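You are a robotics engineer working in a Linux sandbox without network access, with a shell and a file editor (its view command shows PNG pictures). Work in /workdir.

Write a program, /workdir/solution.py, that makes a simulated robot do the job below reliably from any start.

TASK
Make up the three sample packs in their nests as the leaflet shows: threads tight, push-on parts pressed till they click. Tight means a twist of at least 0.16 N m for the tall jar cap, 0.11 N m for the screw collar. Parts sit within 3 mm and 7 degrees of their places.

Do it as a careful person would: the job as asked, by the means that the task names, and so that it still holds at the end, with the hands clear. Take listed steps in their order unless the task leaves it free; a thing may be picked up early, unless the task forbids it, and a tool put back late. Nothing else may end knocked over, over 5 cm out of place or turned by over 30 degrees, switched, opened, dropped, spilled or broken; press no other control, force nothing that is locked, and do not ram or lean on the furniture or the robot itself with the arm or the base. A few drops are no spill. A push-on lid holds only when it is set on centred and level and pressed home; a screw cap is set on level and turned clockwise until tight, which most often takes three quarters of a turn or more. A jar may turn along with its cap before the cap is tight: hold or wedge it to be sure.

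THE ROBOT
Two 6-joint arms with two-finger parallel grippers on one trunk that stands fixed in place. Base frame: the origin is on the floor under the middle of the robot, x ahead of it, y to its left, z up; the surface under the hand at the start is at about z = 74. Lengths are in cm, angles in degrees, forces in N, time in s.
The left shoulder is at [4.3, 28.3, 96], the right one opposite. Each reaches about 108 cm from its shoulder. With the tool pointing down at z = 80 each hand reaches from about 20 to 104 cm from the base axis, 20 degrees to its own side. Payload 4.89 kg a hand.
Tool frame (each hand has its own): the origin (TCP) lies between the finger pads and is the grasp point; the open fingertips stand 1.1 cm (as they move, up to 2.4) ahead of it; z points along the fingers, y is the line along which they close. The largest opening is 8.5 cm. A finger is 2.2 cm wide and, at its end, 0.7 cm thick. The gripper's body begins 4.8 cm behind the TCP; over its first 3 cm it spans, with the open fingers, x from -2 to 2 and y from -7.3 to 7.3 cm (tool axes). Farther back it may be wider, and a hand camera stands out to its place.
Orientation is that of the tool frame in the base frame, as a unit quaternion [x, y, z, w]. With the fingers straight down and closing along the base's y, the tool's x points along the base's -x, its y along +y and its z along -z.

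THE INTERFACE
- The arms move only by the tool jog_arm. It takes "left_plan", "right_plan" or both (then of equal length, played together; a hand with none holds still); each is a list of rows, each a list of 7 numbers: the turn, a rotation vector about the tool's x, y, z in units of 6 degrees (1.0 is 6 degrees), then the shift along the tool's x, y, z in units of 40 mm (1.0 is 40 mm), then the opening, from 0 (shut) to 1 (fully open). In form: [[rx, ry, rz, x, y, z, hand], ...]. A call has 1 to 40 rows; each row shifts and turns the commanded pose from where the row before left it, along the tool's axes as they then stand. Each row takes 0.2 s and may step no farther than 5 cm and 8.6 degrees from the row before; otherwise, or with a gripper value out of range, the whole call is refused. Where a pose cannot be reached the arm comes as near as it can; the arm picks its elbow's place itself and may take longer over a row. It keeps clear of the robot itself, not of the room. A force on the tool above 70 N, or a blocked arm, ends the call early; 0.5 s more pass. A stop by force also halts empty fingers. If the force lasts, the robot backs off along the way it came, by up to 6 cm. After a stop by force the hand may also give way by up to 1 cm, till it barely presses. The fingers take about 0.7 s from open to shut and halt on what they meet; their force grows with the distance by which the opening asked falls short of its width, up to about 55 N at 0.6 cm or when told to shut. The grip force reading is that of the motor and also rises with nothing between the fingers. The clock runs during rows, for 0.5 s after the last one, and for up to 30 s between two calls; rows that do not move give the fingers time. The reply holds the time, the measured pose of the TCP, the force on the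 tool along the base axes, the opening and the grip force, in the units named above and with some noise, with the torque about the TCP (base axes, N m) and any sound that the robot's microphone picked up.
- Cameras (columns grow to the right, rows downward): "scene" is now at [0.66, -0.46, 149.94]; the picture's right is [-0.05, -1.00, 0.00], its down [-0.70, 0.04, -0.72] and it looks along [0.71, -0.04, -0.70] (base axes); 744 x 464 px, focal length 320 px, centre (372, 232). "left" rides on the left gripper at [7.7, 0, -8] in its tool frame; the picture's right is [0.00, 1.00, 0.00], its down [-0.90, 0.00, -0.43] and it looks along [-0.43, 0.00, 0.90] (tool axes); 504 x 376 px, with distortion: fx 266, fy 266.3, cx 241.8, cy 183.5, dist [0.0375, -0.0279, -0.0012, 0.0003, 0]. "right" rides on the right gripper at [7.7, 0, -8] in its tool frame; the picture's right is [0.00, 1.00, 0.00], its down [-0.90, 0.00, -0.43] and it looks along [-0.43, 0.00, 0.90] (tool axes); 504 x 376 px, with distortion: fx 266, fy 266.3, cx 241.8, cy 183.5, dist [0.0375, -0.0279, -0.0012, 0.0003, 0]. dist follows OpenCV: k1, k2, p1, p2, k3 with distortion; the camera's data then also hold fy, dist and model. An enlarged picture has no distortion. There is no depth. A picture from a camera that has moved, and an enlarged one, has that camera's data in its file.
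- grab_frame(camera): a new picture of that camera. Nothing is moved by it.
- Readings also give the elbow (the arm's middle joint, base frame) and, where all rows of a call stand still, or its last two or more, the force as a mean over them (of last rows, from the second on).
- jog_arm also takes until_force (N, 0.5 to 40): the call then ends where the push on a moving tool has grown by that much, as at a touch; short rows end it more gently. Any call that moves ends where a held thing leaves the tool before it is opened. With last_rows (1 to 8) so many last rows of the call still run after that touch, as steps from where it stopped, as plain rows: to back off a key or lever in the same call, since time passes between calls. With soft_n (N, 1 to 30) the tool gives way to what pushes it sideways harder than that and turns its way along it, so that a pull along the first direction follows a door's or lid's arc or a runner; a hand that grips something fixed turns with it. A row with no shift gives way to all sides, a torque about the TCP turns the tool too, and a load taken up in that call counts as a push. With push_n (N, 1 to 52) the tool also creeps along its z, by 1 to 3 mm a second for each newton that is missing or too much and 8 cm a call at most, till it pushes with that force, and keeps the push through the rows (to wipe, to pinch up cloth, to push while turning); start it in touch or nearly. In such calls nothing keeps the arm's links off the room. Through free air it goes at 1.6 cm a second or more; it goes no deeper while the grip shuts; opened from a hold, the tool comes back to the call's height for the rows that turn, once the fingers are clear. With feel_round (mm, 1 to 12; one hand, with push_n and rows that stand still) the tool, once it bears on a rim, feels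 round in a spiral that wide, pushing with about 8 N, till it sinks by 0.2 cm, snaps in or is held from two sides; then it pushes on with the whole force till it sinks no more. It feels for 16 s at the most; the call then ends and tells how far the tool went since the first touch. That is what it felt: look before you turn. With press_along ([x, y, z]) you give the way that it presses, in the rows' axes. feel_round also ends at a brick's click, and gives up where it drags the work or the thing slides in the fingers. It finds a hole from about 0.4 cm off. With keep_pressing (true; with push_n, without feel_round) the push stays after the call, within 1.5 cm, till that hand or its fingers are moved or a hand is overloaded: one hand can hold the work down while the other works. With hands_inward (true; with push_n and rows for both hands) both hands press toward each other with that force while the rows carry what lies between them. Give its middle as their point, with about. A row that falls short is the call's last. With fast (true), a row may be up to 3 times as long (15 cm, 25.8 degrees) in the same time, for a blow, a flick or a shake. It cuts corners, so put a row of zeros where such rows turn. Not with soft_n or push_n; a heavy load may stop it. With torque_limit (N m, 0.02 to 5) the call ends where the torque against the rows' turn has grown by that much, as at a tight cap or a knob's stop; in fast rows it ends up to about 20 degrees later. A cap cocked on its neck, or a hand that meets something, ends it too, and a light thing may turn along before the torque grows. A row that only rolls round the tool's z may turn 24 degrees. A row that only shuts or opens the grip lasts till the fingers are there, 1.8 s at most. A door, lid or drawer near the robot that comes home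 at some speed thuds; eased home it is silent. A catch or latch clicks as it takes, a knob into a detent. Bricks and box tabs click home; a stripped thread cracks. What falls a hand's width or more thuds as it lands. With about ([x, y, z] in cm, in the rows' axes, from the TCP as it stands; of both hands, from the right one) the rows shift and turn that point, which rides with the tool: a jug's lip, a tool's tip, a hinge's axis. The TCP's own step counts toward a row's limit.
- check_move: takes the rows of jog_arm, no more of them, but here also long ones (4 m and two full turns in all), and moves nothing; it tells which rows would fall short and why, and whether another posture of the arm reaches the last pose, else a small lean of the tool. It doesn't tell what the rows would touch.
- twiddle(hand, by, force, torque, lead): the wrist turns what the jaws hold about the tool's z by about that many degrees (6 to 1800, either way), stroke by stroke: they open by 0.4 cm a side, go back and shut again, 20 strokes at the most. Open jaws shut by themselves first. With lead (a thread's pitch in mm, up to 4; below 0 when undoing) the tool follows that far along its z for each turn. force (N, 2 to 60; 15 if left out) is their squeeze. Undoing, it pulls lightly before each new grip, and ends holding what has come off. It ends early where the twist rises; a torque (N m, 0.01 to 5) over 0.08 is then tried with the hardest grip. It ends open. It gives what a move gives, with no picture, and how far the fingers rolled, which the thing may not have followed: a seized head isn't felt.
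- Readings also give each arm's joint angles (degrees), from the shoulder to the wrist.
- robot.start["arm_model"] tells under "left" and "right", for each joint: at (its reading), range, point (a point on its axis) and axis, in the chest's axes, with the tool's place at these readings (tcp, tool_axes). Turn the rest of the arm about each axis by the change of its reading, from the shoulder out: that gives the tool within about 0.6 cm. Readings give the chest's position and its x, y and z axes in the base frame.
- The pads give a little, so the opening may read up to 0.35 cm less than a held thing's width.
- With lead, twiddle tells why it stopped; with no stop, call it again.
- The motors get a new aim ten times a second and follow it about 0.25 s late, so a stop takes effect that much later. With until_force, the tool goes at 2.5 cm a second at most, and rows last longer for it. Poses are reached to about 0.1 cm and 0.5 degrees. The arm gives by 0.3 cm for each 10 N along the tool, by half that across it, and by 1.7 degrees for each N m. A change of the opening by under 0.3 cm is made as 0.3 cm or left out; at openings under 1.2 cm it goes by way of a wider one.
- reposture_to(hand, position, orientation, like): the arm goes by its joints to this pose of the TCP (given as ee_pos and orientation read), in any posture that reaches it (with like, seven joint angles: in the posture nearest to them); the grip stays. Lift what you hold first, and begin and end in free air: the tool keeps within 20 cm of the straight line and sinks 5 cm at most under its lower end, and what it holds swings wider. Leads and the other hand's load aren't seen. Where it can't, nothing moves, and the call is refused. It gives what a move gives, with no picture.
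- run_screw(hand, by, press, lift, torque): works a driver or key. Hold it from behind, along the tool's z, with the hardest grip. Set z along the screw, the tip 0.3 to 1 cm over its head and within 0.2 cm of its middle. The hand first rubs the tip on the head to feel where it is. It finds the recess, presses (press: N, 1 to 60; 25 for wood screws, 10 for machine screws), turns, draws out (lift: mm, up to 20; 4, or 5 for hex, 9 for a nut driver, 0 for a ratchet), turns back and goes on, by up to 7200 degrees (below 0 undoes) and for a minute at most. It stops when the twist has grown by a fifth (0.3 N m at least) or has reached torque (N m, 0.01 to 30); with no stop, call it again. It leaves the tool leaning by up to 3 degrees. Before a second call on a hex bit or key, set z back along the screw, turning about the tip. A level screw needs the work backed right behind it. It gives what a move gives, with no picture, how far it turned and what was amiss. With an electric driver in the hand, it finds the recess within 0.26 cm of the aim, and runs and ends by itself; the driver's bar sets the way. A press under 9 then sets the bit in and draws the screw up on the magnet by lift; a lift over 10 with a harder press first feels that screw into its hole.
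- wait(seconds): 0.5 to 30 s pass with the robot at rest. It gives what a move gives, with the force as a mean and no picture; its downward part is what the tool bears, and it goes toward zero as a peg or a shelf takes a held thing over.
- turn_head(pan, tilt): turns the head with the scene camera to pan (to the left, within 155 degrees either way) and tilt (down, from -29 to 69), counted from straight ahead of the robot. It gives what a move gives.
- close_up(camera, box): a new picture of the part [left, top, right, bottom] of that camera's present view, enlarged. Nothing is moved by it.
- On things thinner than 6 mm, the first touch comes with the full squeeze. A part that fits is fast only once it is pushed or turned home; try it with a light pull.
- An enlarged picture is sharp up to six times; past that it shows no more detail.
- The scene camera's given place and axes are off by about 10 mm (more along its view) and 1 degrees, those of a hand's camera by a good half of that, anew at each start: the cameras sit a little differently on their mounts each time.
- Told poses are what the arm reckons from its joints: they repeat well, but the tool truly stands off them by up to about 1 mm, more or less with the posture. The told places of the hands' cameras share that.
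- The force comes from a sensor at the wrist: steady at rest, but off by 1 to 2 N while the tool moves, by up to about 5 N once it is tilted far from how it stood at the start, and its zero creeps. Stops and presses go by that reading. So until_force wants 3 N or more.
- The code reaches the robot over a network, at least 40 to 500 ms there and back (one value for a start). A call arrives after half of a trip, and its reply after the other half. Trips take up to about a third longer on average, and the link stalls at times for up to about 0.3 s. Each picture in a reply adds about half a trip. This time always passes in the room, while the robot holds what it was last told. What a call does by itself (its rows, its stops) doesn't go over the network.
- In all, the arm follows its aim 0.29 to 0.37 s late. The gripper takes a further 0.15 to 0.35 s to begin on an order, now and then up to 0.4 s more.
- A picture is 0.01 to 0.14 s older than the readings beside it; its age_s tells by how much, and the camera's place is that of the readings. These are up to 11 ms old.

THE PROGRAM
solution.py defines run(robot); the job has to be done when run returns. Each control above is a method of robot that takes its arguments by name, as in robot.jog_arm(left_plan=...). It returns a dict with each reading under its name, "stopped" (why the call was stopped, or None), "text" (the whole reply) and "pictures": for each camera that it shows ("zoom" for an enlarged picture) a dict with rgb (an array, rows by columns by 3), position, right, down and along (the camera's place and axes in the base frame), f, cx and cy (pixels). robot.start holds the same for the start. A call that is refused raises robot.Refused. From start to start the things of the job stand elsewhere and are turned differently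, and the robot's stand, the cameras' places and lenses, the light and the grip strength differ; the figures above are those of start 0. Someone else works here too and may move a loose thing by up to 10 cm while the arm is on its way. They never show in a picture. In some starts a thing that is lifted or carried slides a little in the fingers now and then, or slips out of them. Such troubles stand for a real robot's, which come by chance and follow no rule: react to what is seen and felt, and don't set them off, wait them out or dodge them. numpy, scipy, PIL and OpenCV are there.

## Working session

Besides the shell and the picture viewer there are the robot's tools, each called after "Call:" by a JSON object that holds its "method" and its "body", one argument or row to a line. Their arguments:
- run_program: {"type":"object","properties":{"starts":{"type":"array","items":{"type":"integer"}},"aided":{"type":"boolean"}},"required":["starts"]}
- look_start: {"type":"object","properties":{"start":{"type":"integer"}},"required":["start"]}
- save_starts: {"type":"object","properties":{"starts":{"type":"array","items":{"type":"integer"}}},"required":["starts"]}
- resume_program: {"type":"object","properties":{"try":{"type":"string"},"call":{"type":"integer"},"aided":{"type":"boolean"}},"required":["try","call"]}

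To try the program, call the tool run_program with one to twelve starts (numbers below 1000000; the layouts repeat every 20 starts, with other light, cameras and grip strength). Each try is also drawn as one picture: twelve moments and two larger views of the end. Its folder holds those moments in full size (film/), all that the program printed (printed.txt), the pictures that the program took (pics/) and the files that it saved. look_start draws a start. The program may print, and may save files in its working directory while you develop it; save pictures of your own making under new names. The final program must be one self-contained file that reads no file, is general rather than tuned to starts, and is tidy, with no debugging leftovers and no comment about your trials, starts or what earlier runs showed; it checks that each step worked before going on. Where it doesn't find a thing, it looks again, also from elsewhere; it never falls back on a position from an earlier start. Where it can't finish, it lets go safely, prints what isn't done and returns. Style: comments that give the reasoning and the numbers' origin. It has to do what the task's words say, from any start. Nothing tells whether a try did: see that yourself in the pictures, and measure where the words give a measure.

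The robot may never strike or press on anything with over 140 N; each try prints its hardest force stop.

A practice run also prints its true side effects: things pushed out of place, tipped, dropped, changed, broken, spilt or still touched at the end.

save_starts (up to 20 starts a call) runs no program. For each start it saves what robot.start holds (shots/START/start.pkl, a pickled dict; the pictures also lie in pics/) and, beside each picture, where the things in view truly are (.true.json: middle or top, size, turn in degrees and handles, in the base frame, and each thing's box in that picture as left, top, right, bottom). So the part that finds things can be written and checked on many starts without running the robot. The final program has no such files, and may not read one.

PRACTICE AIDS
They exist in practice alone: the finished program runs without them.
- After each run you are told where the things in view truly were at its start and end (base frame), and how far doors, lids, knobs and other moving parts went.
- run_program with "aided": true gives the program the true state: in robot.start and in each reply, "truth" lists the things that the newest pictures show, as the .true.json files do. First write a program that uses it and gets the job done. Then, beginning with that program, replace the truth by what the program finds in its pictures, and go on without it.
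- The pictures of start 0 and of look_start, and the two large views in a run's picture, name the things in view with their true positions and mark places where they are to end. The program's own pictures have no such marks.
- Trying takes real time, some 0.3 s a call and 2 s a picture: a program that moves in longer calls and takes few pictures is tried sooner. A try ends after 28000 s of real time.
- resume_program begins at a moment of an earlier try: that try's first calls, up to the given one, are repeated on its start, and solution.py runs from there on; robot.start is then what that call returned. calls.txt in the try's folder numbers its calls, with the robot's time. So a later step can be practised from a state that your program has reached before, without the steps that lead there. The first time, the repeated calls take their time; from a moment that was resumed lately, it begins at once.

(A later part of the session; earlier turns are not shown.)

```bash
cd /workdir; sed -n 520,1000p solution.py
```

```text
        some = colour[::4, ::4].reshape(-1, 3)
        if self.mat is None:
            # Whatever the camera's cast, nothing large is greener than the mat.
            green = -some[:, 0] - some[:, 1]
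            self.mat = np.median(some[green >= np.quantile(green, 0.9)], axis=0)
        # Exposure differs from picture to picture, so the mat is sought anew, if enough of it shows.
        # White lies 0.27 away, so the search takes in half of that; the black fingers are 1.25 darker.
        for radius in (0.14, 0.10, 0.06):
            near = (np.linalg.norm(some[:, :2] - self.mat[:2], axis=1) < radius) & (some[:, 2] > self.mat[2] - 0.8)
            if near.mean() > 0.1:
                self.mat = np.median(some[near], axis=0)
        # Shading changes brightness far more than hue, so brightness counts a quarter.
        weight = np.float32([1, 1, 0.25])
        colour = (colour - np.float32(self.mat)) * weight
        kinds, samples = zip(*[(k, c) for k, name in enumerate(COLOURS) for c in COLOURS[name]])
        samples = np.float32(samples) * weight
        return np.uint8(kinds)[(colour @ samples.T - (samples ** 2).sum(1) / 2).argmax(2)]

    def showing(self, colours):
        return np.array([name in colours for name in COLOURS])[self.names] & (self.blind == 0)

    def shows(self, part, frame):
        """Whether a part's own colour is where its top would be; a rim under it can lend it edges."""
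        top = part.shape.points[part.shape.points[:, 2] > part.shape.height - 0.2] * [0.93, 0.93, 1]
        return self.pick(self.showing(part.colours), self.project(apply(frame, top))).mean() > 0.25

    def project(self, points, frame=None):
        local = apply(inverse(self.frame if frame is None else frame), points)
        return self.focal * local[..., :2] / np.maximum(local[..., 2:], 0.5) + self.centre

    def scale(self, point):
        """Pixels per centimetre at a point."""
        return self.focal / max((point - self.eye) @ self.frame[:3, 2], 0.5)

    def on_level(self, pixel, z):
        ray = self.frame[:3, :3] @ [*(pixel - self.centre) / self.focal, 1]
        return self.eye + ray * (z - self.eye[2]) / min(ray[2], -1e-3)

    def pick(self, image, pixels, outside=0):
        column, row = np.moveaxis(np.int32(np.round(np.clip(pixels, -1, 9000))), -1, 0)
        rows, columns = image.shape
        inside = (row >= 0) & (row < rows) & (column >= 0) & (column < columns)
        return np.where(inside, image[row * inside, column * inside], outside)

    def sees(self, points):
        return self.pick(self.blind, self.project(points), 1) == 0

    def tone(self, pixels):
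        return cv2.remap(self.tones, np.float32(pixels), None, cv2.INTER_CUBIC,
                         borderMode=cv2.BORDER_REPLICATE)

    def outline(self, pieces, margin):
        """The pixels that some convex pieces cover, with a margin in centimetres."""
        mask, scales = np.zeros_like(self.blind), []
        for piece in pieces:
            paint(mask, self.project(piece), 1)
            scales.append(self.scale(piece.mean(0)))
        return grow(mask, min(margin * min(scales), 25))

    def match(self, thing, frame, reach):
        """Slides the thing's silhouette by up to `reach` cm to where its colours fill it and no more.

        Returns the pose there and a score: 1 for a perfect match, 0 for none.
        """
        middle = apply(frame, thing.shape.middle)
        scale, pixel = self.scale(middle), self.project(middle)
        outline = [self.project(piece) for piece in thing.shape.slices(frame)]
        rim, reach = max(0.35 * scale, 2), int(reach * scale) + 2
        low = np.int32(np.vstack(outline).min(0) - rim - 2)
        size = np.int32(np.vstack(outline).max(0) + rim + 3) - low
        if size.max() > 1500:
            return frame, 0.0
        inside = np.zeros(size[::-1], np.uint8)
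        for piece in outline:
            paint(inside, piece - low, 1)
        ring = grow(inside, rim) - inside
        move = np.float32([[1, 0, reach - low[0]], [0, 1, reach - low[1]]])
        names = cv2.warpAffine(np.where(self.blind, np.uint8(len(COLOURS)), self.names), move,
                               size + 2 * reach, flags=cv2.INTER_NEAREST, borderValue=len(COLOURS))
        score = 0
        # What is hidden counts a little both ways, so a half-hidden thing is a poor match.
        for mask, own, extra, hidden in ((inside, 1, 0.7, 0.3), (ring, -1, -0.3, -0.2)):
            worth = [own if c in thing.colours else extra * (c in thing.extras) for c in COLOURS]
            score = score + cv2.matchTemplate(np.float32(worth + [hidden])[names],
                                              np.float32(mask / mask.sum()), cv2.TM_CCORR)
        _, best, _, where = cv2.minMaxLoc(score)
        return shift(*self.on_level(pixel + where - reach, middle[2]) - middle) @ frame, best

    def candidates(self, thing, rests):
        """The best pose of a thing, out of those it may rest in, on each patch of its colour."""
        shape, found = thing.shape, []
        patches = cv2.morphologyEx(np.uint8(self.showing(thing.colours)), cv2.MORPH_OPEN, np.ones((3, 3)))
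        _, _, stats, middles = cv2.connectedComponentsWithStats(patches)
        for (_, _, width, height, area), pixel in zip(stats[1:], middles[1:]):
            spot = self.on_level(pixel, TABLE + shape.height / 2)
            scale = self.scale(spot)
            if not (25 < spot[0] < 130 and abs(spot[1]) < 80 and 0.2 < area / (shape.size * scale) ** 2 < 40):
                continue
            reach = min(max(width, height) / scale / 2, 15) + shape.size / 2
            tries = []
            for rest in rests:
                x, y, _ = spot - apply(rest, shape.middle)
                tries.append(self.match(thing, shift(x, y) @ rest, reach))
            frame, score = max(tries, key=lambda entry: entry[1])
            if score > 0.25:
                found.append(self.match(thing, frame, 0.5))
        return found

    def across(self, camera, points, tangents):
        """Pixels of edge points and the unit normals to their edges."""
        pixels = self.project(points, camera)
        along = self.project(points + 0.01 * tangents, camera) - pixels
        return pixels, along[:, ::-1] * [1, -1] / (np.linalg.norm(along, axis=1, keepdims=True) + 1e-9)

    def nearest_edges(self, pixels, normals, reach):
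        """The way along each normal to the likeliest edge within `reach` pixels, and how clear it is."""
        steps = np.arange(-reach - 1.5, reach + 1.51, 0.5)
        line = self.tone(pixels[:, None] + steps[:, None] * normals[:, None])
        change = np.linalg.norm(line[:, 4:] - line[:, :-4], axis=2)
        before, here, after, steps = change[:, :-2], change[:, 1:-1], change[:, 2:], steps[3:-3]
        # A strong edge should not win outright over a clear one that is nearer.
        worth = np.minimum(here, 1.2 + 0.2 * here) * (here >= before) * (here > after)
        best = np.arange(len(pixels)), (worth * np.exp(-0.5 * (steps / reach) ** 2)).argmax(1)
        bend = np.minimum(before[best] - 2 * here[best] + after[best], -1e-6)
        way = steps[best[1]] + np.clip(0.25 * (before[best] - after[best]) / bend, -0.5, 0.5)
        return way, np.clip(worth[best], 0, 1) * (worth[best] > 0.25)

    def support(self, points, tangents):
        """For each edge point, from 0 to 1, how clear an edge the picture has within a pixel of it."""
        pixels, normals = self.across(self.frame, points, tangents)
        line = self.tone(pixels[:, None] + np.arange(-2, 2.1, 0.5)[:, None] * normals[:, None])
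        change = np.linalg.norm(line[:, 4:] - line[:, :-4], axis=2).max(1)
        return change ** 2 / (change ** 2 + 0.25)

    def edges_of(self, shape, frame, behind, faint=False):
        """A shape's edge points and their tangents, less those that the hand or the things `behind` hide."""
        points, tangents = shape.edges(frame, self.eye, faint)
        seen = self.sees(points)
        for thing in behind:
            seen &= ~thing.shape.hides(thing.frame, points, self.eye)
        return points[seen], tangents[seen]

    def side_points(self, part, azimuths, offsets, heights):
        """Points on a part's flank by height and place, and how squarely the camera faces each."""
        local = [[apply(spin(z=a), (-part.width / 2, y, z)) for a, y in zip(azimuths, offsets)] for z in heights]
        points = apply(part.frame, local)
        normals = np.array([part.frame[:3, :3] @ apply(spin(z=a), (-1, 0, 0)) for a in azimuths])
        rays = (self.eye - points) / np.linalg.norm(self.eye - points, axis=2, keepdims=True)
        return points, (rays * normals).sum(2) * self.sees(points)

    def label(self, part):
        """By how much a container's label is turned from its frame's front; None if it does not show."""
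        if not part.period:
            return self.label_on_round(part)
        return next((face for face in (0, 90, 180, 270) if self.label_on_face(part, face)), None)

    def label_on_face(self, part, azimuth):
        low, high, half = part.label
        offsets = np.linspace(-half, half, 40)
        points, facing = self.side_points(part, [azimuth] * 40, offsets, np.linspace(low, high, 40))
        if facing.min() < 0.25:
            return False
        if "paper" in part.extras:
            return self.pick(self.showing(PALE), self.project(points)).mean() > 0.5
        # The jar has only dark print. Its lines dip 9 % below the face's shading, a blank face 0.5 %.
        rows = self.tone(self.project(points)).mean((1, 2))
        smooth = np.polyval(np.polyfit(np.arange(40), rows, 2), np.arange(40))
        return np.ptp(rows / smooth) > 0.04

    def label_on_round(self, part):
        low, high, half = part.label
        azimuths, half = np.arange(360), round(np.degrees(2 * half / part.width))
        points, facing = self.side_points(part, azimuths, 0 * azimuths, np.linspace(low + 0.2, high - 0.2, 24))
        weight = np.clip(5 * facing.min(0) - 0.6, 0, 1)
        red, _, blue = 2 * np.log(np.median(self.tone(self.project(points)), axis=0)).T
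        # Against the mat, the paper's red exceeds its blue by about 0.2; the barrel's falls short by 0.2.
        warmth = np.clip(red - blue - self.mat[0] + self.mat[1], -0.2, 0.2)
        inside = (abs(wrap(azimuths[:, None] - azimuths)) < half) @ (weight * (warmth - 0.04))
        rise = (np.roll(warmth, -3) - np.roll(warmth, 3)) * weight
        edges = np.roll(rise, half) - np.roll(rise, -half)
        middle = (inside + 15 * edges).argmax()
        # Glare makes streaks of a few degrees; some 15 degrees of paper are the label.
        if inside[middle] < 1.5:
            return None
        # Half a millimetre of error in the clear barrel's place makes 3 degrees, so the paper's own edges decide.
        band = Band(part)
        upright = shift(*apply(part.frame, band.middle) - band.middle) @ spin(z=yaw(part.frame) + middle)
        frame, share = measure([self], band, upright, [0.06, 0.06, 0.06, 0, 0, 3])
        return wrap(yaw(frame) - yaw(part.frame) if share > 0.55 else middle)


def fit_edges(sights, values, spread, reaches):
    """Robust least squares that lays model edges on picture edges.

    Each sight is a view, edge points, their tangents and the camera's pose as a function of the
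    values. `spread` ties the values to zero. Returns the values and the share of points matched.
    """
    # Edge points next to each other err alike, so each counts as if good to 1.5 pixels only.
    tie = np.diag((1.5 / np.asarray(spread)) ** 2)
    for reach in reaches:
        slopes, ways, weights = [], [], []
        for view, points, tangents, camera in sights:
            if len(points) < 15:
                return values, 0.0
            pixels, normals = view.across(camera(values), points, tangents)
            way, weight = view.nearest_edges(pixels, normals, reach)
            slopes.append([((view.project(points, camera(values + step)) - pixels) * normals).sum(1) / 1e-4
                           for step in 1e-4 * np.eye(len(values))])
            ways.append(way)
            weights.append(weight)
        slopes, ways, weights = np.hstack(slopes), np.hstack(ways), np.hstack(weights)
        change = np.zeros(len(values))
        for slack in (0.6, 0.6, 0.3, 0.3, 0.3):
            trust = weights / (1 + ((ways - change @ slopes) / (0.4 + slack * reach)) ** 2) ** 2
            change = np.linalg.solve((slopes * trust) @ slopes.T + tie, slopes @ (trust * ways) - tie @ values)
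        values = values + change
    return values, np.mean((weights > 0) & (abs(ways - change @ slopes) < 0.4 + 0.4 * reach))


def measure(views, shape, frame, spread, axes=np.eye(4), behind=(), tries=500):
    """Fits a shape's edges to some views, starting from `frame`.

    `spread` tells how far off that may be, as shifts along and turns about `axes`;
    `behind` lists things that may hide some of it.
    Returns the pose and the share of the edge points that the pictures bear out.
    """
    spread, middle = np.maximum(spread, 1e-3), apply(frame, shape.middle)
    pivot, scale = pose(axes[:3, :3], middle), views[0].scale(middle)

    def moved(six):
        return pivot @ nudge(six) @ inverse(pivot)

    def sight(view, six):
        points, tangents = view.edges_of(shape, moved(six) @ frame, behind)
        back = inverse(moved(six))
        return view, apply(back, points), tangents @ back[:3, :3].T, lambda values: inverse(moved(values)) @ view.frame

    six = np.zeros(6)
    sights = [sight(view, six) for view in views]
    if min(len(points) for _, points, _, _ in sights) < 15:
        return frame, 0.0
    # Trial poses first, so that the fit does not settle on a neighbouring edge.
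    scatter = np.random.default_rng(0).standard_normal((tries, 6)) * np.linspace(0, 1.5, tries)[:, None] ** 0.5
    for share, reach in ((1.0, 0.10), (0.35, 0.05)):
        trials = six + share * scatter * spread
        turns = Rotation.from_rotvec(trials[:, 3:], degrees=True).as_matrix().transpose(0, 2, 1)
        worth = -0.004 * ((trials / spread) ** 2).sum(1)
        for view, points, tangents, _ in sights:
            pixels = view.project(apply(pivot, apply(inverse(pivot), points) @ turns + trials[:, None, :3]))
            step = view.across(view.frame, points, tangents)[1] * max(reach * scale, 1.5)
            change = np.linalg.norm(view.tone(pixels + step) - view.tone(pixels - step), axis=2)
            worth += (change / (change + 1)).mean(1) / len(views)
        six = trials[worth.argmax()]
    for reach in (0.09, 0.05):
        six, share = fit_edges([sight(view, six) for view in views], six, spread, [max(reach * scale, 2.0)] * 2)
    return moved(six) @ frame, share


# ---------------------------------------------------------------------------
# Arms and hands
# ---------------------------------------------------------------------------

DOWN = spin(y=180)  # fingers down, closing along y, the hand's camera on the robot's side
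OPEN = 8.5


class Trouble(Exception):
    """A step did not work as it should; it can be tried again after a new look."""


def tip(gap):
    """How far the fingertips stand ahead of the TCP: they swing on links 5.75 cm long."""
    return np.sqrt(5.75 ** 2 - (3.7 - (8.53 - gap) / 2) ** 2) - 3.3


def finger_line(gap):
    """One finger from the pad's tip round its back to the palm, as (half thickness, y, z)."""
    y, z = gap / 2, tip(gap)
    return np.array([(1.1, y, z), (1.1, y + 0.7, z), (1.1, y + 1.35, z - 0.6), (1.15, y + 1.35, z - 4.0),
                     (1.4, y + 3.1, z - 4.6), (1.8, 6.2 + 0.1 * gap, -6.4 - 0.3 * gap), (2.0, 0.0, -8.2)])


def mirrored(points, sides=(1, -1)):
    return np.vstack([np.asarray(points) * [x, y, 1] for x in (1, -1) for y in sides])


def hand_pieces(gap):
    """The convex pieces of the hand that its own camera sees."""
    line, heel = finger_line(gap), (1.2, gap / 2, tip(gap) - 4.2)
    return [mirrored([*piece, heel], [side]) for piece in (line[:4], line[3:]) for side in (1, -1)] + [
        mirrored([(1.5, 2.0, -4.8), (2.0, 4.2, -8.2)])]


def hand_points(gap):
    """Points on the hand's outside, close enough that no part fits between them."""
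    line = finger_line(gap)
    fingers = np.vstack([np.linspace(a, b, count) for a, b, count in zip(line, line[1:], (2, 2, 5, 3, 7))])
    body = [apply(spin(z=a), (3.8, 0, z)) for a in range(0, 360, 30) for z in (-10, -14, -18)]
    # The camera is a 2.4 cm cube on a bracket and may sit 1 cm off; a plug block stands opposite.
    camera = [(x, y, z) for x, z in ((5, -10), (6, -8.5), (7.5, -7.3), (9, -7.3), (10.3, -10), (-3.5, -8.2),
                                     (-5.5, -8.2), (-5.5, -12)) for y in (-1.5, 0, 1.5)]
    return np.vstack([mirrored(fingers), mirrored(fingers * [0, 1, 1])[:2 * len(fingers)],
                      mirrored([(1.5, 0, -4.8), (1.5, 2, -4.8)]), body, camera])


def camera_frame(picture):
    axes = np.column_stack([picture["right"], picture["down"], picture["along"]])
    return pose(Rotation.from_matrix(axes).as_matrix(), picture["position"])


def enlarge(robot, camera, lens, frame, points):
    """An enlarged picture that takes in these points, as far as the camera's field allows."""
    local = apply(inverse(frame), points)
    pixels = lens["f"] * local[:, :2] / np.maximum(local[:, 2:], 1) + [lens["cx"], lens["cy"]]
    full = np.array(lens["rgb"].shape[1::-1])
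    # Past six times an enlargement shows no more.
    size = full * np.clip((np.ptp(pixels, axis=0) / full).max(), 1 / 6, 1)
    corner = np.clip((pixels.min(0) + pixels.max(0) - size) / 2, 0, full - size)
    box = [int(round(value)) for value in (*corner, *corner + size)]
    return robot.close_up(camera=camera, box=box)["pictures"]["zoom"]


class Arm:
    """One arm with its hand and camera. `readings` is shared by both and holds the latest reply."""

    TURNING = [0, 1, 3, 4, 5, 6]  # the third of the seven told joints is a dummy

    def __init__(self, robot, readings, side):
        self.robot, self.readings, self.side = robot, readings, side
        self.sign = 1 if side == "left" else -1
        model = robot.start["arm_model"][side]
        chest = pose(np.transpose(robot.start["chest axes"]), robot.start["chest position"])
        self.home, self.home_frame = np.array(model["at"])[self.TURNING], self.frame
        self.hinges = apply(chest, model["point"])[self.TURNING]
        self.axes = np.array(model["axis"])[self.TURNING] @ chest[:3, :3].T
        # Near their ends joints leave no room to correct; a straight elbow also moves in jerks.
        self.limits = np.array(model["range"])[self.TURNING] + [8, -8]
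        # Drawn in before its own shoulder, it is out of the other arm's way and of the head's view.
        self.parking = shift(36, 40 * self.sign, TABLE + 36) @ DOWN
        self.lens = robot.start["pictures"][side]
        self.mount = inverse(self.frame) @ camera_frame(self.lens)
        self.mat = View(self.lens, camera_frame(self.lens)).mat  # its colour in this hand's camera
        self.opening = OPEN
        self.clicked = False
        self.load = None  # the part in the hand
        self.hold = None  # its pose in the tool's frame
        self.width = 0.0  # the gap that the fingers shut to on it

    def read(self, name):
        return np.array(self.readings[f"{self.side}_{name}"])

    @property
    def frame(self):
        return pose(Rotation.from_quat(self.read("orientation")).as_matrix(), self.read("ee_pos"))

    @property
    def joints(self):
        return self.read("joint angles")[self.TURNING]

    def forward(self, joints):
        """Tool poses, joint positions and joint axes for rows of joint angles."""
        moved, hinges, axes = np.tile(np.eye(4), (len(joints), 1, 1)), [], []
        for hinge, axis, angles in zip(self.hinges, self.axes, (joints - self.home).T):
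            hinges.append(moved[:, :3, :3] @ hinge + moved[:, :3, 3])
            axes.append(moved[:, :3, :3] @ axis)
            turn = np.tile(np.eye(4), (len(joints), 1, 1))
            turn[:, :3, :3] = Rotation.from_rotvec(np.outer(angles, axis), degrees=True).as_matrix()
            moved = moved @ shift(*hinge) @ turn @ shift(*-hinge)
        return moved @ self.home_frame, np.stack(hinges, 1), np.stack(axes, 1)

    def solve(self, frames):
        """Joint angles for tool poses, in the posture that the arm began in, and which are in reach."""
        frames = np.asarray(frames)
        joints = np.tile(self.home, (len(frames), 1))
        # The last joint starts out where it would stand for a tool that points straight down.
        joints[:, 5] += self.axes[5, 2] * np.array([yaw(f @ inverse(self.home_frame)) for f in frames])
        for _ in range(16):
            reached, hinges, axes = self.forward(joints)
            miss = frames[:, :3, 3] - reached[:, :3, 3]
            # A turn of one radian weighs like 25 cm, the length of the hand.
            miss = np.c_[miss, 25 * np.radians(rotvec(frames @ np.linalg.inv(reached)))]
            slopes = np.concatenate([np.cross(axes, reached[:, None, :3, 3] - hinges), 25 * axes], 2)
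            step = np.linalg.solve(slopes @ slopes.transpose(0, 2, 1) + np.eye(6), slopes @ miss[..., None])
            step = np.degrees(step[..., 0])
            joints += step / np.maximum(abs(step).max(1, keepdims=True) / 25, 1)
            joints[:, 2] = np.maximum(joints[:, 2], 5)
        joints[:, 5] = wrap(joints[:, 5])
        within = ((joints > self.limits[:, 0]) & (joints < self.limits[:, 1])).all(1)
        return joints, within & (np.linalg.norm(miss, axis=1) < 0.05)

    def outside(self, frames, joints, points):
        """These points of the hand, and the undersides of the wrist's housings, at each pose."""
        hand = points @ frames[:, :3, :3].transpose(0, 2, 1) + frames[:, None, :3, 3]
        housing = np.array([(0, 0, -6.5)] + [apply(spin(z=a), (7, 0, -3)) for a in range(0, 360, 60)])
        wrist = self.forward(joints)[1][:, 3:, None] + housing
        return np.concatenate([hand, wrist.reshape(len(frames), -1, 3)], 1)

    def jog(self, rows, **options):
        plan = [[*map(float, row), float(self.opening / OPEN)] for row in rows]
        self.readings.update(self.robot.jog_arm(**{f"{self.side}_plan": plan}, **options))
        self.clicked |= any(sound in self.readings["text"] for sound in ("snap", "click"))
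        if self.load and self.read("finger_gap") < self.width - 0.4:
            raise Trouble(f"the {self.load.name} has slipped")
        return self.readings["stopped"]

    def rest(self, rows, **options):
        return self.jog([[0] * 6] * rows, **options)

    def jaws(self, opening):
        self.opening = min(opening, OPEN)
        self.rest(1)

    def follow(self, frames, step=4.8, **options):
        """Straight lines through the poses; a pose given twice makes a row of rest.

        Returns why the arm was stopped, or None.
        """
        while frames:
            track = [self.frame]
            for goal in frames:
                here = track[-1]
                turn, way = rotvec(inverse(here) @ goal), goal[:3, 3] - here[:3, 3]
                count = int(max(np.linalg.norm(way) / step, np.linalg.norm(turn) / 8.4)) + 1
                track += [shift(*way * k / count) @ here @ spin(*turn * k / count) for k in range(1, count + 1)]
            moves = [inverse(a) @ b for a, b in zip(track, track[1:41])]
            stopped = self.jog([[*rotvec(move) / 6, *move[:3, 3] / 4] for move in moves], **options)
            # An empty hand that comes off a pressed part can read as a loss; it then goes on from there.
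            if stopped and (self.load or "left the tool" not in stopped):
                return stopped
            frames = track[np.argmin([self.miss(frame) for frame in track[:41]]) + 2 if stopped else 41:]
        return None

    def miss(self, goal):
        """How far the fingers are from a pose; a degree counts as the 0.1 cm it makes over their length."""
        error = inverse(goal) @ self.frame
        return max(np.linalg.norm(error[:3, 3]), 0.1 * np.linalg.norm(rotvec(error)))

    def move(self, frames, step=4.8):
        """Goes through the poses and comes to rest at the last."""
        stopped = self.follow([*frames, frames[-1], frames[-1]], step)
        if not stopped and self.miss(frames[-1]) > 0.3:
            # After a push the rows start from an aim that lies deeper than the hand.
            stopped = self.follow([frames[-1]] * 3, step)
        if self.miss(frames[-1]) > 0.6:
            if stopped:
                self.follow([shift(z=3) @ self.frame], step=1.0)
            raise Trouble(f"the {self.side} arm did not get where it should")

    def trim(self, goal):
        """A move ends within some 0.1 cm; a second small one halves that."""
        for _ in range(3):
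            if self.miss(goal) > 0.06:
                self.follow([goal, goal], step=1.0)

    def look(self, points, margin):
        """A view of these points and `margin` cm round them."""
        camera = self.frame @ self.mount
        around = margin * np.array([camera[:3, 0], -camera[:3, 0], camera[:3, 1], -camera[:3, 1]])
        points = (np.reshape(points, (-1, 1, 3)) + around).reshape(-1, 3)
        view = View(enlarge(self.robot, self.side, self.lens, camera, points), camera, self.mat)
        pieces = hand_pieces(float(self.read("finger_gap")))
        view.blind |= view.outline([apply(self.frame, piece) for piece in pieces], 0.2)
        return view


# ---------------------------------------------------------------------------
# The bench: where things are, and where the hands may go
# ---------------------------------------------------------------------------


class Bench:
    # Maps cover x from 0 to 140 and y from -90 to 90, with x down the rows.
    CELL, CORNER, CELLS = 0.25, np.array([0.0, -90.0]), (560, 720)

    def __init__(self):
        self.parts = leaflet_parts()
        self.fixture = Thing("fixture", Fixture(), PALE, ("sky", "black"))
        self.leaflet = Thing("leaflet", Board(), ("paper",), ("white",))
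        self.stand = Thing("dip tube stand", FULL_STAND, PALE, ("sky",))
        self.dip_pump = next(part for part in self.parts if part.shape is DIP_PUMP)
        self.held = None
```

View /workdir/runs/051_start901151/film.png

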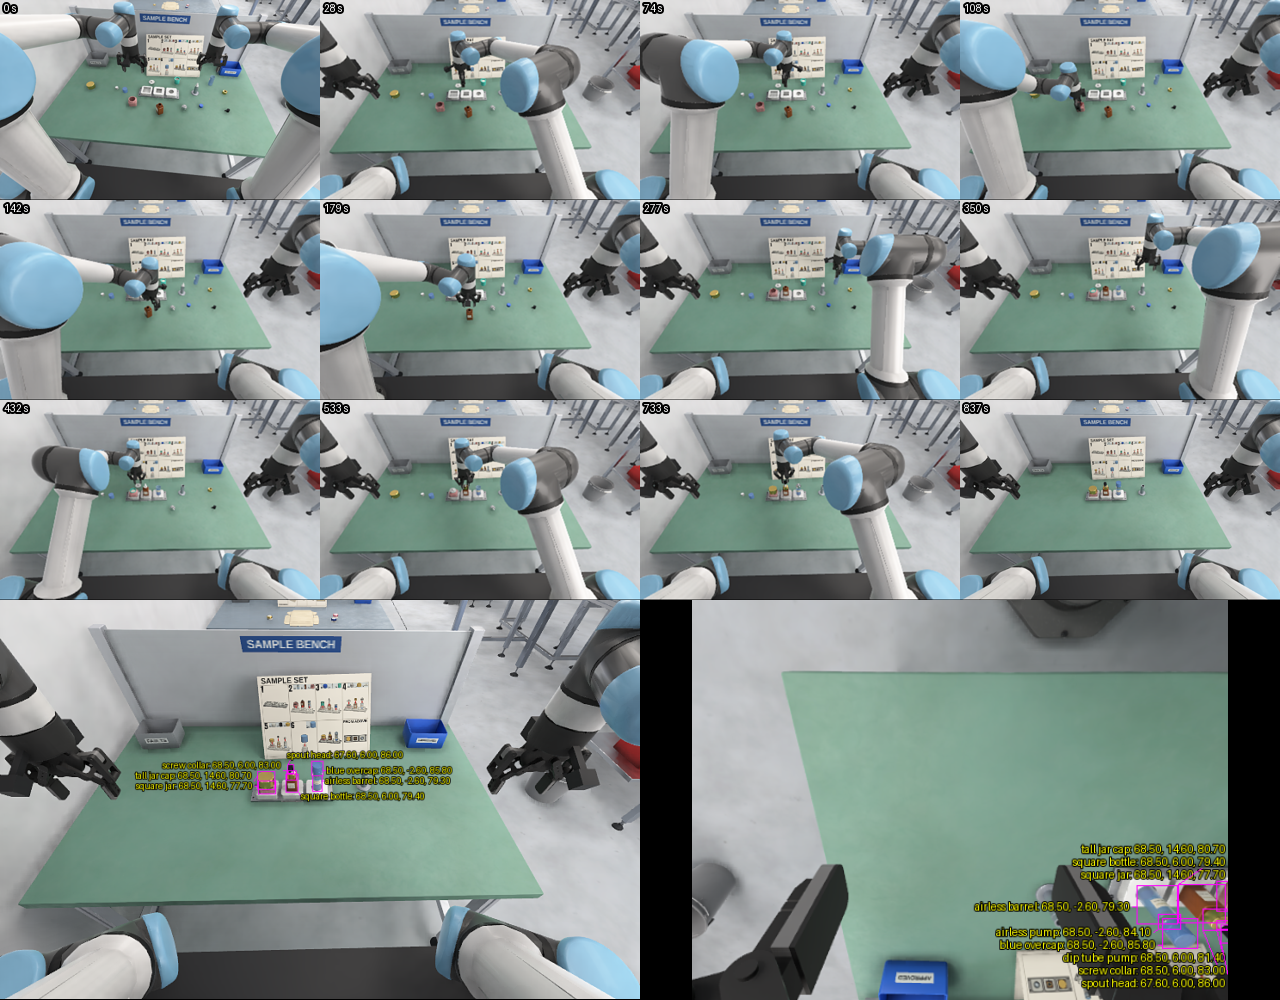

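```bash
cd /workdir; sed -n 1000,1420p solution.py
```

```text
        self.held = None
        self.mat = np.zeros(self.CELLS, np.uint8)
        self.ground = np.zeros(self.CELLS, np.float32)

    def cells(self, points):
        return (points[..., 1::-1] - self.CORNER[::-1]) / self.CELL

    def at(self, chart, points):
        column, row = np.moveaxis(np.int32(self.cells(points) + 0.5), -1, 0)
        return chart[np.clip(row, 0, self.CELLS[0] - 1), np.clip(column, 0, self.CELLS[1] - 1)]

    def seat(self, part):
        """The part's pose once it is fitted."""
        return self.fixture.frame @ shift(y=part.nest * Fixture.PITCH, z=Fixture.FLOOR + part.seat)

    def pack(self, part):
        return [other for other in self.parts if other.fitted and other.nest == part.nest and other is not part]

    def hung(self, thing):
        return thing is self.dip_pump and self.stand.shape is FULL_STAND

    def placed(self):
        """Everything whose place on the bench is known."""
        things = [self.fixture, self.leaflet, self.stand, *self.parts]
        return [thing for thing in things if thing.frame is not None and thing is not self.held]

    def over_fixture(self, spot):
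        return (abs(apply(inverse(self.fixture.frame), spot)[:2]) < (4.6, 14.5)).all()

    def on_fixture(self, thing):
        """Whether a part was let go at its place, or has been seen there."""
        return bool(thing in self.parts and thing.frame is not None and self.off_seat(thing)[0] < 1.5
                    and tilt(thing.frame) < COCKED and thing.frame[2, 3] > TABLE + 0.7)

    def off_seat(self, part):
        """How far the part's middle is beside and above its place, its tilt, and its turn if that matters."""
        error = inverse(self.seat(part)) @ part.frame
        x, y, z = apply(error, part.shape.middle) - part.shape.middle
        return np.hypot(x, y), z, tilt(error), abs(yaw(error)) if part.label or part.period else 0

    def caught(self, part):
        """Whether a part is down on its seat, where it only has to be turned or pressed."""
        beside, above, slant, _ = self.off_seat(part)
        stays = part.clicks or part.twist or part.shape is BARREL
        return bool(stays) and beside < 0.4 and abs(above) < part.short + 0.35 and slant < 8

    def sits(self, part):
        """The task allows 3 mm and 7 degrees; the limits here leave room for the camera's error.

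        A part that is down at its height is centred by its seat, so the sideways limit is only coarse.
        """
        beside, above, slant, turn = self.off_seat(part)
        fast = part.home or not (part.clicks or part.twist)
        return fast and beside < 0.45 and abs(above) < 0.27 and slant < 4.5 and turn < 4

    def read_layout(self, view):
        """Finds the fixture, the leaflet and the free mat in a view of the whole bench."""
        for thing in (self.fixture, self.leaflet):
            found = view.candidates(thing, [shift(z=TABLE) @ spin(z=a) for a in range(-40, 41, 2)])
            frame, score = max(found, key=lambda entry: entry[1], default=(None, 0))
            thing.frame = frame if score > 0.45 else None
        if self.fixture.frame is None:
            raise Trouble("the fixture is not in sight")
        rows, columns = np.indices(self.CELLS)
        pixels = view.project(np.dstack([rows * self.CELL, columns * self.CELL + self.CORNER[1], 0 * rows + TABLE]))
        mat = np.uint8(view.pick(view.showing(("mat",)), pixels))
        count, patches, stats, _ = cv2.connectedComponentsWithStats(mat)
        paint(self.mat, np.argwhere(patches == 1 + stats[1:, cv2.CC_STAT_AREA].argmax())[:, ::-1], 1)
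        # What hides the mat's rear part over more than a part's width is a bin (7.5 cm high),
        # unless it is the leaflet.
        other = self.mat & ~mat & (rows * self.CELL > self.fixture.frame[0, 3])
        for thing in (self.fixture, self.leaflet):
            if thing.frame is not None:
                other &= ~view.pick(view.outline(thing.shape.slices(thing.frame), 2.0), pixels)
        bins = cv2.morphologyEx(np.uint8(other), cv2.MORPH_OPEN, np.ones((20, 36), np.uint8))
        self.ground = np.float32(grow(bins, 1 / self.CELL)) * (TABLE + 8)
        # A partition rises 40 cm behind the mat's middle, and the room's wall 74 cm to its left. An
        # error in the camera's height moves the mat's edges by up to 4 cm, but its middle by only 1.5 cm.
        x, y = (np.nonzero(self.mat.any(axis))[0][[0, -1]].mean() for axis in (1, 0))
        self.ground[int(x + (40 - 1.5) / self.CELL):] = self.ground[:, int(y + (74 - 1.5) / self.CELL):] = 200

    def loose(self):
        return [thing for thing in (self.stand, *self.parts)
                if not (thing is self.held or self.hung(thing) or self.on_fixture(thing))]

    def mask(self, view, wanted):
        """Blinds a view to the packs, and to fixture and leaflet where pale: pale parts look the same."""
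        for thing in self.placed():
            if thing not in self.loose() and not self.hung(thing) and thing is not wanted:
                pale = view.showing(PALE) if thing in (self.fixture, self.leaflet) else 1
                view.blind |= view.outline(thing.shape.slices(thing.frame), 0.6) & pale
        return view

    def observe(self, views, wanted=None):
        """Updates the places of the loose things on the mat; returns those that were seen."""
        found = []
        for view in views:
            self.mask(view, wanted)
            for thing in self.loose():
                for frame, score in view.candidates(thing, thing.rests()):
                    if score + self.likelihood(thing, frame, view, thing is wanted) > 0.42:
                        # Pale parts fill each other's silhouettes, so their edges count as much.
                        share = measure([view], thing.shape, frame, [0.45, 0.45, 0, 0, 0, 6], tries=300)[1]
                        found.append((score + share, thing, frame, view))
        seen = []
        for _, thing, frame, view in sorted(found, key=lambda entry: -entry[0]):
            # A label or the pod's cream looks like a small white part; the better match has it.
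            beyond = view.eye + 1.5 * (apply(frame, [thing.shape.middle]) - view.eye)
            taken = any(other.shape.hides(other.frame, beyond, view.eye)[0] for other in seen)
            if thing not in seen and not taken:
                thing.frame = frame
                seen.append(thing)
        if self.hung(self.dip_pump) and self.stand in seen:
            self.dip_pump.frame = self.stand.frame @ HUNG
            seen.append(self.dip_pump)
        return seen

    def neighbours(self, part):
        return [thing for thing in self.placed() if thing not in (part, self.leaflet)
                and apart(thing.frame, part.frame) < thing.shape.size + 10]

    @staticmethod
    def triangulate(views, part, frame):
        """Shifts a pose to where the rays through the part's best silhouettes meet."""
        middle = apply(frame, part.shape.middle)
        rays = [apply(view.match(part, frame, 2.5)[0], part.shape.middle) - view.eye for view in views]
        across = [np.eye(3) - np.outer(ray, ray) / (ray @ ray) for ray in rays]
        pull = sum(plane @ (view.eye - middle) for plane, view in zip(across, views))
        return shift(*np.linalg.solve(sum(across) + 0.003 * np.eye(3), pull)) @ frame

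    def observe_fallen(self, views, part):
        """Fits the likeliest ways that a part may lie to close views, and keeps the best; False if none fits."""
        middle, behind, tried, fits = apply(part.frame, part.shape.middle), self.neighbours(part), [], []
        if self.over_fixture(middle):
            # On a rim or a block it may have come to rest at any tilt.
            turns = [np.eye(3), *Rotation.random(500 if part.period else 150, random_state=0).as_matrix()]
            frames = [self.triangulate(views, part, pose(turn, middle) @ shift(*-part.shape.middle)) for turn in turns]
        else:
            frames = [views[0].match(part, shift(*middle[:2]) @ rest, 2)[0] for rest in part.rests()]
        for frame in sorted(frames, key=lambda frame: -sum(view.match(part, frame, 0.3)[1] for view in views)):
            axes = [0, 2] if part.period == 360 else [2]
            if len(tried) == 10 or any((frame * other)[:3, axes].sum(0).min() > 0.95 for other in tried):
                continue
            tried.append(frame)
            for doubt in (1, 0.3):
                spread = doubt * np.array([0.3, 0.3, 0.3, 7, 7, 7])
                frame = measure(views, part.shape, frame, spread, behind=behind, tries=2000)[0]
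            # Each edge that shows counts for a pose, each that is missing against it: an open end has more.
            edges = [view.edges_of(part.shape, frame, behind, faint=True) for view in views]
            fits.append((sum((view.support(*e) - 0.45).sum() for view, e in zip(views, edges) if len(e[0])), frame))
        evidence, frame = max(fits, key=lambda entry: entry[0])
        if evidence < 10 * len(views) or views[0].match(part, frame, 0)[1] < 0.5:
            return False
        part.frame = frame
        if tilt(frame) < 8 and abs(frame[2, 3] - TABLE) < 0.3:
            x, y, _ = apply(frame, part.shape.middle)
            part.frame, part.upset = shift(x, y, TABLE) @ spin(z=yaw(frame)), False
        return True

    def likelihood(self, thing, frame, view, wanted):
        """What to add to a match's score for where it puts the thing."""
        spot = apply(frame, thing.shape.middle)
        if not self.at(self.mat, spot) or self.at(self.ground, spot):
            return -1
        if self.leaflet.frame is not None:
            # The leaflet's own drawings show the same parts.
            board = view.outline(self.leaflet.shape.slices(self.leaflet.frame), 0)
            if view.pick(board, view.project([*spot[:2], TABLE])):
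                return -1
        if thing.frame is None:
            return 0
        way = np.linalg.norm((spot - apply(thing.frame, thing.shape.middle))[:2])
        if way < 2.5 and not thing.upset:
            return 0.1
        # Someone may have moved it by 10 cm, and what fell may have rolled anywhere. Farther off, only
        # a match as good as no other part gives (0.82) shows that two were mixed up from afar.
        return -0.4 if way > 13 and not thing.upset else 0 if wanted else -0.3

    def heights(self, without=()):
        """The height of whatever stands on each cell of the bench."""
        chart = np.zeros(self.CELLS, np.float32)
        pieces = [piece for thing in self.placed() if thing not in without
                  for piece in thing.shape.slices(thing.frame)]
        for piece in sorted(pieces, key=lambda piece: piece[:, 2].max()):
            paint(chart, self.cells(piece), float(piece[:, 2].max()))
        return np.maximum(chart, self.ground)

    def climb(self, chart, points, room):
        """How far each set of points has to rise to pass 1.2 cm over all that lies within `room` cm."""
        below = np.maximum(self.at(grow(chart, room / self.CELL), points), TABLE)
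        return np.maximum((below + 1.2 - points[..., 2]).max(1), 0)

    def crowding(self, arm, frames, gaps, without=(), lift=0.0):
        """A cost for each pose of the hand, endless where it is out of reach or touches something.

        With `lift`, the hand also has to reach that far above the pose, and as far as the way there needs.
        Returns the costs and the joint angles.
        """
        frames = np.array(frames)
        joints, reached = arm.solve(frames)
        hands = np.array([hand_points(gap) for gap in np.atleast_1d(gaps)])
        points, chart = arm.outside(frames, joints, hands), self.heights(without)
        # The other hand is parked opposite; with their cameras two hands take up 25 cm.
        reached &= np.linalg.norm(frames[:, :2, 3] - arm.parking[:2, 3] * [1, -1], axis=1) > 25
        if lift:
            lifts = np.maximum(self.climb(self.heights(), points, 3.0), lift) + 0.5
            reached &= arm.solve([shift(z=z) @ frame for z, frame in zip(lifts, frames)])[1]
        costs = np.where(reached & (points[..., 2].min(1) > TABLE + 0.15), 0, np.inf)
        for room, cost in ((1.5, 1), (0.9, 3), (0.4, np.inf)):
            near = self.at(grow(chart, room / self.CELL), points) + room / 2 > points[..., 2]
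            costs[near.any(1)] += cost
        return costs, joints

    def route(self, arm, goal, points):
        """Poses from where the hand is to `goal`: up, across and down, no higher than it has to be.

        If the straight way leads over the leaflet, one that bows towards the robot is taken.
        """
        start, end = arm.frame, arm.solve([goal])[0][0]
        chart, routes = self.heights(), []
        for bow in (0, 8, 16, 24):
            # Steps of 1.5 cm or 2.7 degrees; every third pose makes one row.
            count = 3 * int(max((apart(start, goal) + 2 * bow) / 4.5, abs(end - arm.joints)[3:].max() / 8.1) + 1)
            share = np.linspace(0, 1, count + 1)[:, None]
            frames = arm.forward(arm.joints + share * (end - arm.joints))[0]
            frames[:, :3, 3] = start[:3, 3] + share * (goal - start)[:3, 3] - 4 * share * (1 - share) * [bow, 0, 0]
            frames[0], frames[-1] = start, goal
            z = frames[:, 2, 3] + self.climb(chart, arm.outside(frames, arm.solve(frames)[0], points), 2.0)
            z = (z - 1.0 * abs(np.arange(count + 1)[:, None] - np.arange(count + 1))).max(1)
            frames[:, 2, 3] = np.minimum(np.maximum.accumulate(z), np.maximum.accumulate(z[::-1])[::-1])
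            if arm.solve(frames[1:])[1].all():
                hump = max(z.max() - max(start[2, 3], goal[2, 3], TABLE + 18), 0)
                routes.append((3 * hump + bow, frames))
                if hump < 1:
                    break
        if not routes:
            raise Trouble(f"no clear way for the {arm.side} arm")
        frames = min(routes, key=lambda entry: entry[0])[1]
        # The arm lags its aim; a row of rest keeps it from cutting the corners.
        return [frames[0]] * 2 + list(frames[::3]) + [frames[-1], goal]

    def room(self, part):
        """For each cell, how far it is to the mat's edge or to anything but this part."""
        free = np.uint8(self.heights([part]) == 0) & self.mat
        return cv2.distanceTransform(free, cv2.DIST_L2, 3) * self.CELL

    def free_spots(self, part, arms, count):
        """Places on the mat along a part's way that these arms reach with ease and where a hand has room."""
        spots = np.array([(x, y, TABLE) for x in range(36, 90, 3) for y in range(-60, 61, 3)], float)
        costs = 8 * np.maximum(10 - self.at(self.room(part), spots), 0)
        for end in (part.frame, self.seat(part)):
            costs += np.linalg.norm((spots - end[:3, 3])[:, :2], axis=1) / 2
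        for arm in arms:
            costs += 4 * np.maximum(abs(np.linalg.norm((spots - arm.hinges[0])[:, :2], axis=1) - 62) - 12, 0)
        chosen = []
        for _ in range(count):
            chosen.append(spots[costs.argmin()])
            costs[np.linalg.norm(spots - chosen[-1], axis=1) < 8] = np.inf
        return chosen


# ---------------------------------------------------------------------------
# The job
# ---------------------------------------------------------------------------


@dataclass
class Plan:
    """How a part is taken, and where it goes: to its seat if `final`, else to a better spot on the mat."""

    arm: Arm
    grip: np.ndarray
    width: float
    opening: float
    goal: np.ndarray
    final: bool


class Job:
    def __init__(self, robot):
        self.robot, self.readings, self.bench = robot, dict(robot.start), Bench()
        self.arms = [Arm(robot, self.readings, side) for side in ("left", "right")]
        self.active = None
        self.scene_error = np.eye(4)

    # ----- moving about

    def travel(self, arm, goal, opening=None):
        """Takes the hand to a pose, clear of all that is known; the other arm makes room first."""
        if self.active not in (None, arm):
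            self.park()
        self.active = arm
        opening = arm.opening if opening is None else opening
        points = [hand_points(float(arm.read("finger_gap"))), hand_points(opening)]
        if arm.load:
            points[1] = apply(arm.hold, arm.load.shape.points[::3])
        route = self.bench.route(arm, goal, np.vstack(points))
        if opening != arm.opening and arm.miss(route[0]) > 1.5:
            # The fingers keep still until they are up among nothing.
            arm.move(route[:1], step=2.5)
        arm.opening = opening
        arm.move(route)

    def park(self):
        if self.active:
            self.travel(self.active, self.active.parking, OPEN)
            self.active = None

    def aim(self, arm, target, turns, angle, distances):
        """Brings the hand's camera to look at a point, `angle` off the vertical.

        `turns` are the sides to look from (0 is the robot's); turns and distances come best first.
        """
        frames, costs = [], []
        chart = self.bench.heights([thing for thing in self.bench.placed() if apart(thing.frame, shift(*target)) < 3])
        for (i, turn), (j, distance), lean in product(enumerate(turns), enumerate(distances), (0, 10, 20)):
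            # Leaning the fingers away from the robot gains reach.
            frame = spin(y=-lean) @ spin(z=turn) @ DOWN
            ray = apply(spin(z=turn) @ spin(y=-angle), (0, 0, -1))
            camera, sight = frame @ arm.mount, target - np.arange(4, distance)[:, None] * ray
            if camera[:3, 2] @ ray > np.cos(np.radians(27)) and (self.bench.at(chart, sight) < sight[:, 2]).all():
                frames.append(shift(*target - distance * ray - camera[:3, 3]) @ frame)
                costs.append(2 * i + j + lean / 8)
        if not frames:
            return False
        costs = costs + 10 * self.bench.crowding(arm, frames, OPEN, lift=1.0)[0]
        if costs.min() >= 30:
            return False
        self.travel(arm, frames[costs.argmin()], OPEN)
        return True

    def arms_for(self, spot):
        """Both arms, first the one whose shoulder is nearer."""
        return sorted(self.arms, key=lambda arm: np.linalg.norm((spot - arm.hinges[0])[:2]))

    # ----- finding things

    def scene_views(self):
        """The whole bench from the head, and six enlargements that overlap by more than a part."""
        lens = self.robot.grab_frame(camera="scene")["pictures"]["scene"]
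        pictures = [lens]
        for x, y in product((50, 86), (42, 0, -42)):
            corners = np.array(list(product((x - 21, x + 21), (y - 25, y + 25), (TABLE, TABLE + 8))))
            pictures.append(enlarge(self.robot, "scene", lens, camera_frame(lens), corners))
        return pictures

    def read_scene(self, pictures, layout=False):
        whole, *enlarged = pictures
        view = View(whole, self.scene_error @ camera_frame(whole))
        if layout:
            self.bench.read_layout(view)
        self.bench.observe([View(picture, self.scene_error @ camera_frame(picture), view.mat) for picture in enlarged])

    def survey(self):
        """Takes the hands out of the head's view and reads the bench, if need be with the head turned otherwise."""
        for arm in self.arms:
            arm.move([shift(z=(arm.parking - arm.frame)[2, 3]) @ arm.frame, arm.parking])
        for pan, head_tilt in ((0, 48), (10, 42), (-10, 54)):
            try:
                self.park()
                self.readings.update(self.robot.turn_head(pan=pan, tilt=head_tilt))
                self.read_bench()
                return
            except Trouble as trouble:
                print(f"looking again: {trouble}")
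        raise Trouble("the fixture was not found")

    def read_bench(self):
        """Finds everything from the head, then puts all three cameras right on the fixture."""
        pictures = self.scene_views()
        self.read_scene(pictures, layout=True)
        from_head = self.bench.fixture.frame
        for arm in self.arms[::-1]:
            self.calibrate(arm)
        # The head camera's error of a degree shifts the whole bench by some 2 cm.
        fixture = self.bench.fixture.frame
        self.scene_error = shift(*(fixture - from_head)[:2, 3])
        for thing in self.bench.placed():
            thing.frame = None
        self.read_scene(pictures, layout=True)
        self.bench.fixture.frame = fixture

    def calibrate(self, arm):
        """Finds how the camera truly sits on the hand, and the fixture's pose, from views all round it."""
        fixture, views, poses = self.bench.fixture, [], []
        points, tangents = fixture.shape.lines
        # Nine unknowns: the camera's shift and turn on its mount, the fixture's x, y and yaw.
        values, spread = np.zeros(9), np.array([0.6] * 6 + [3.0] * 3)

        def placed(values):
            return fixture.frame @ shift(*values[6:8]) @ spin(z=values[8])

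        def camera(view):
            return lambda values: inverse(placed(values)) @ view.frame @ nudge(values[:6])

        def misses(values):
            pixels = [view.project(points, camera(view)(values)) - view.project(apply(frame, points))
                      for view, frame in zip(views, poses)]
            return np.r_[np.ravel(pixels), 10 * values / spread]

        for turn, distance in ((0, 30), (-40, 26), (-80, 22), (0, 20), (40, 26), (80, 22)):
            middle = apply(placed(values), (0, 0, Fixture.TOP))
            if not self.aim(arm, middle, [turn, 0.8 * turn], 25, [distance, distance + 3]):
                continue
            view = arm.look(middle, 12)
            # Each view starts from where those before it put the fixture; the first, from its silhouette.
            frame = view.frame @ inverse(camera(view)(values))
            if not views:
                for changes in ([shift(z=z / 2) for z in range(-5, 6)], [spin(z=a) for a in range(-4, 5)]):
                    frame = max((view.match(fixture, frame @ c, 5) for c in changes), key=lambda entry: entry[1])[0]
            for doubt in (0.2, 0.5, 1.0):
                found = measure([view], fixture.shape, frame, doubt * np.array([1, 1, 1, 0.7, 0.7, 1.5]), tries=4000)[0]
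                found, share = measure([view], fixture.shape, found, [0.1, 0.1, 0.2, 0.7, 0.7, 0.5])
                # A true fit bears out over 0.8 of the edges, a false one up to 0.65.
                if share > 0.72:
                    views.append(view)
                    poses.append(found)
                    values = least_squares(misses, values).x
                    break
        if len(views) < 3:
            raise Trouble(f"the {arm.side} camera does not make out the fixture")
```

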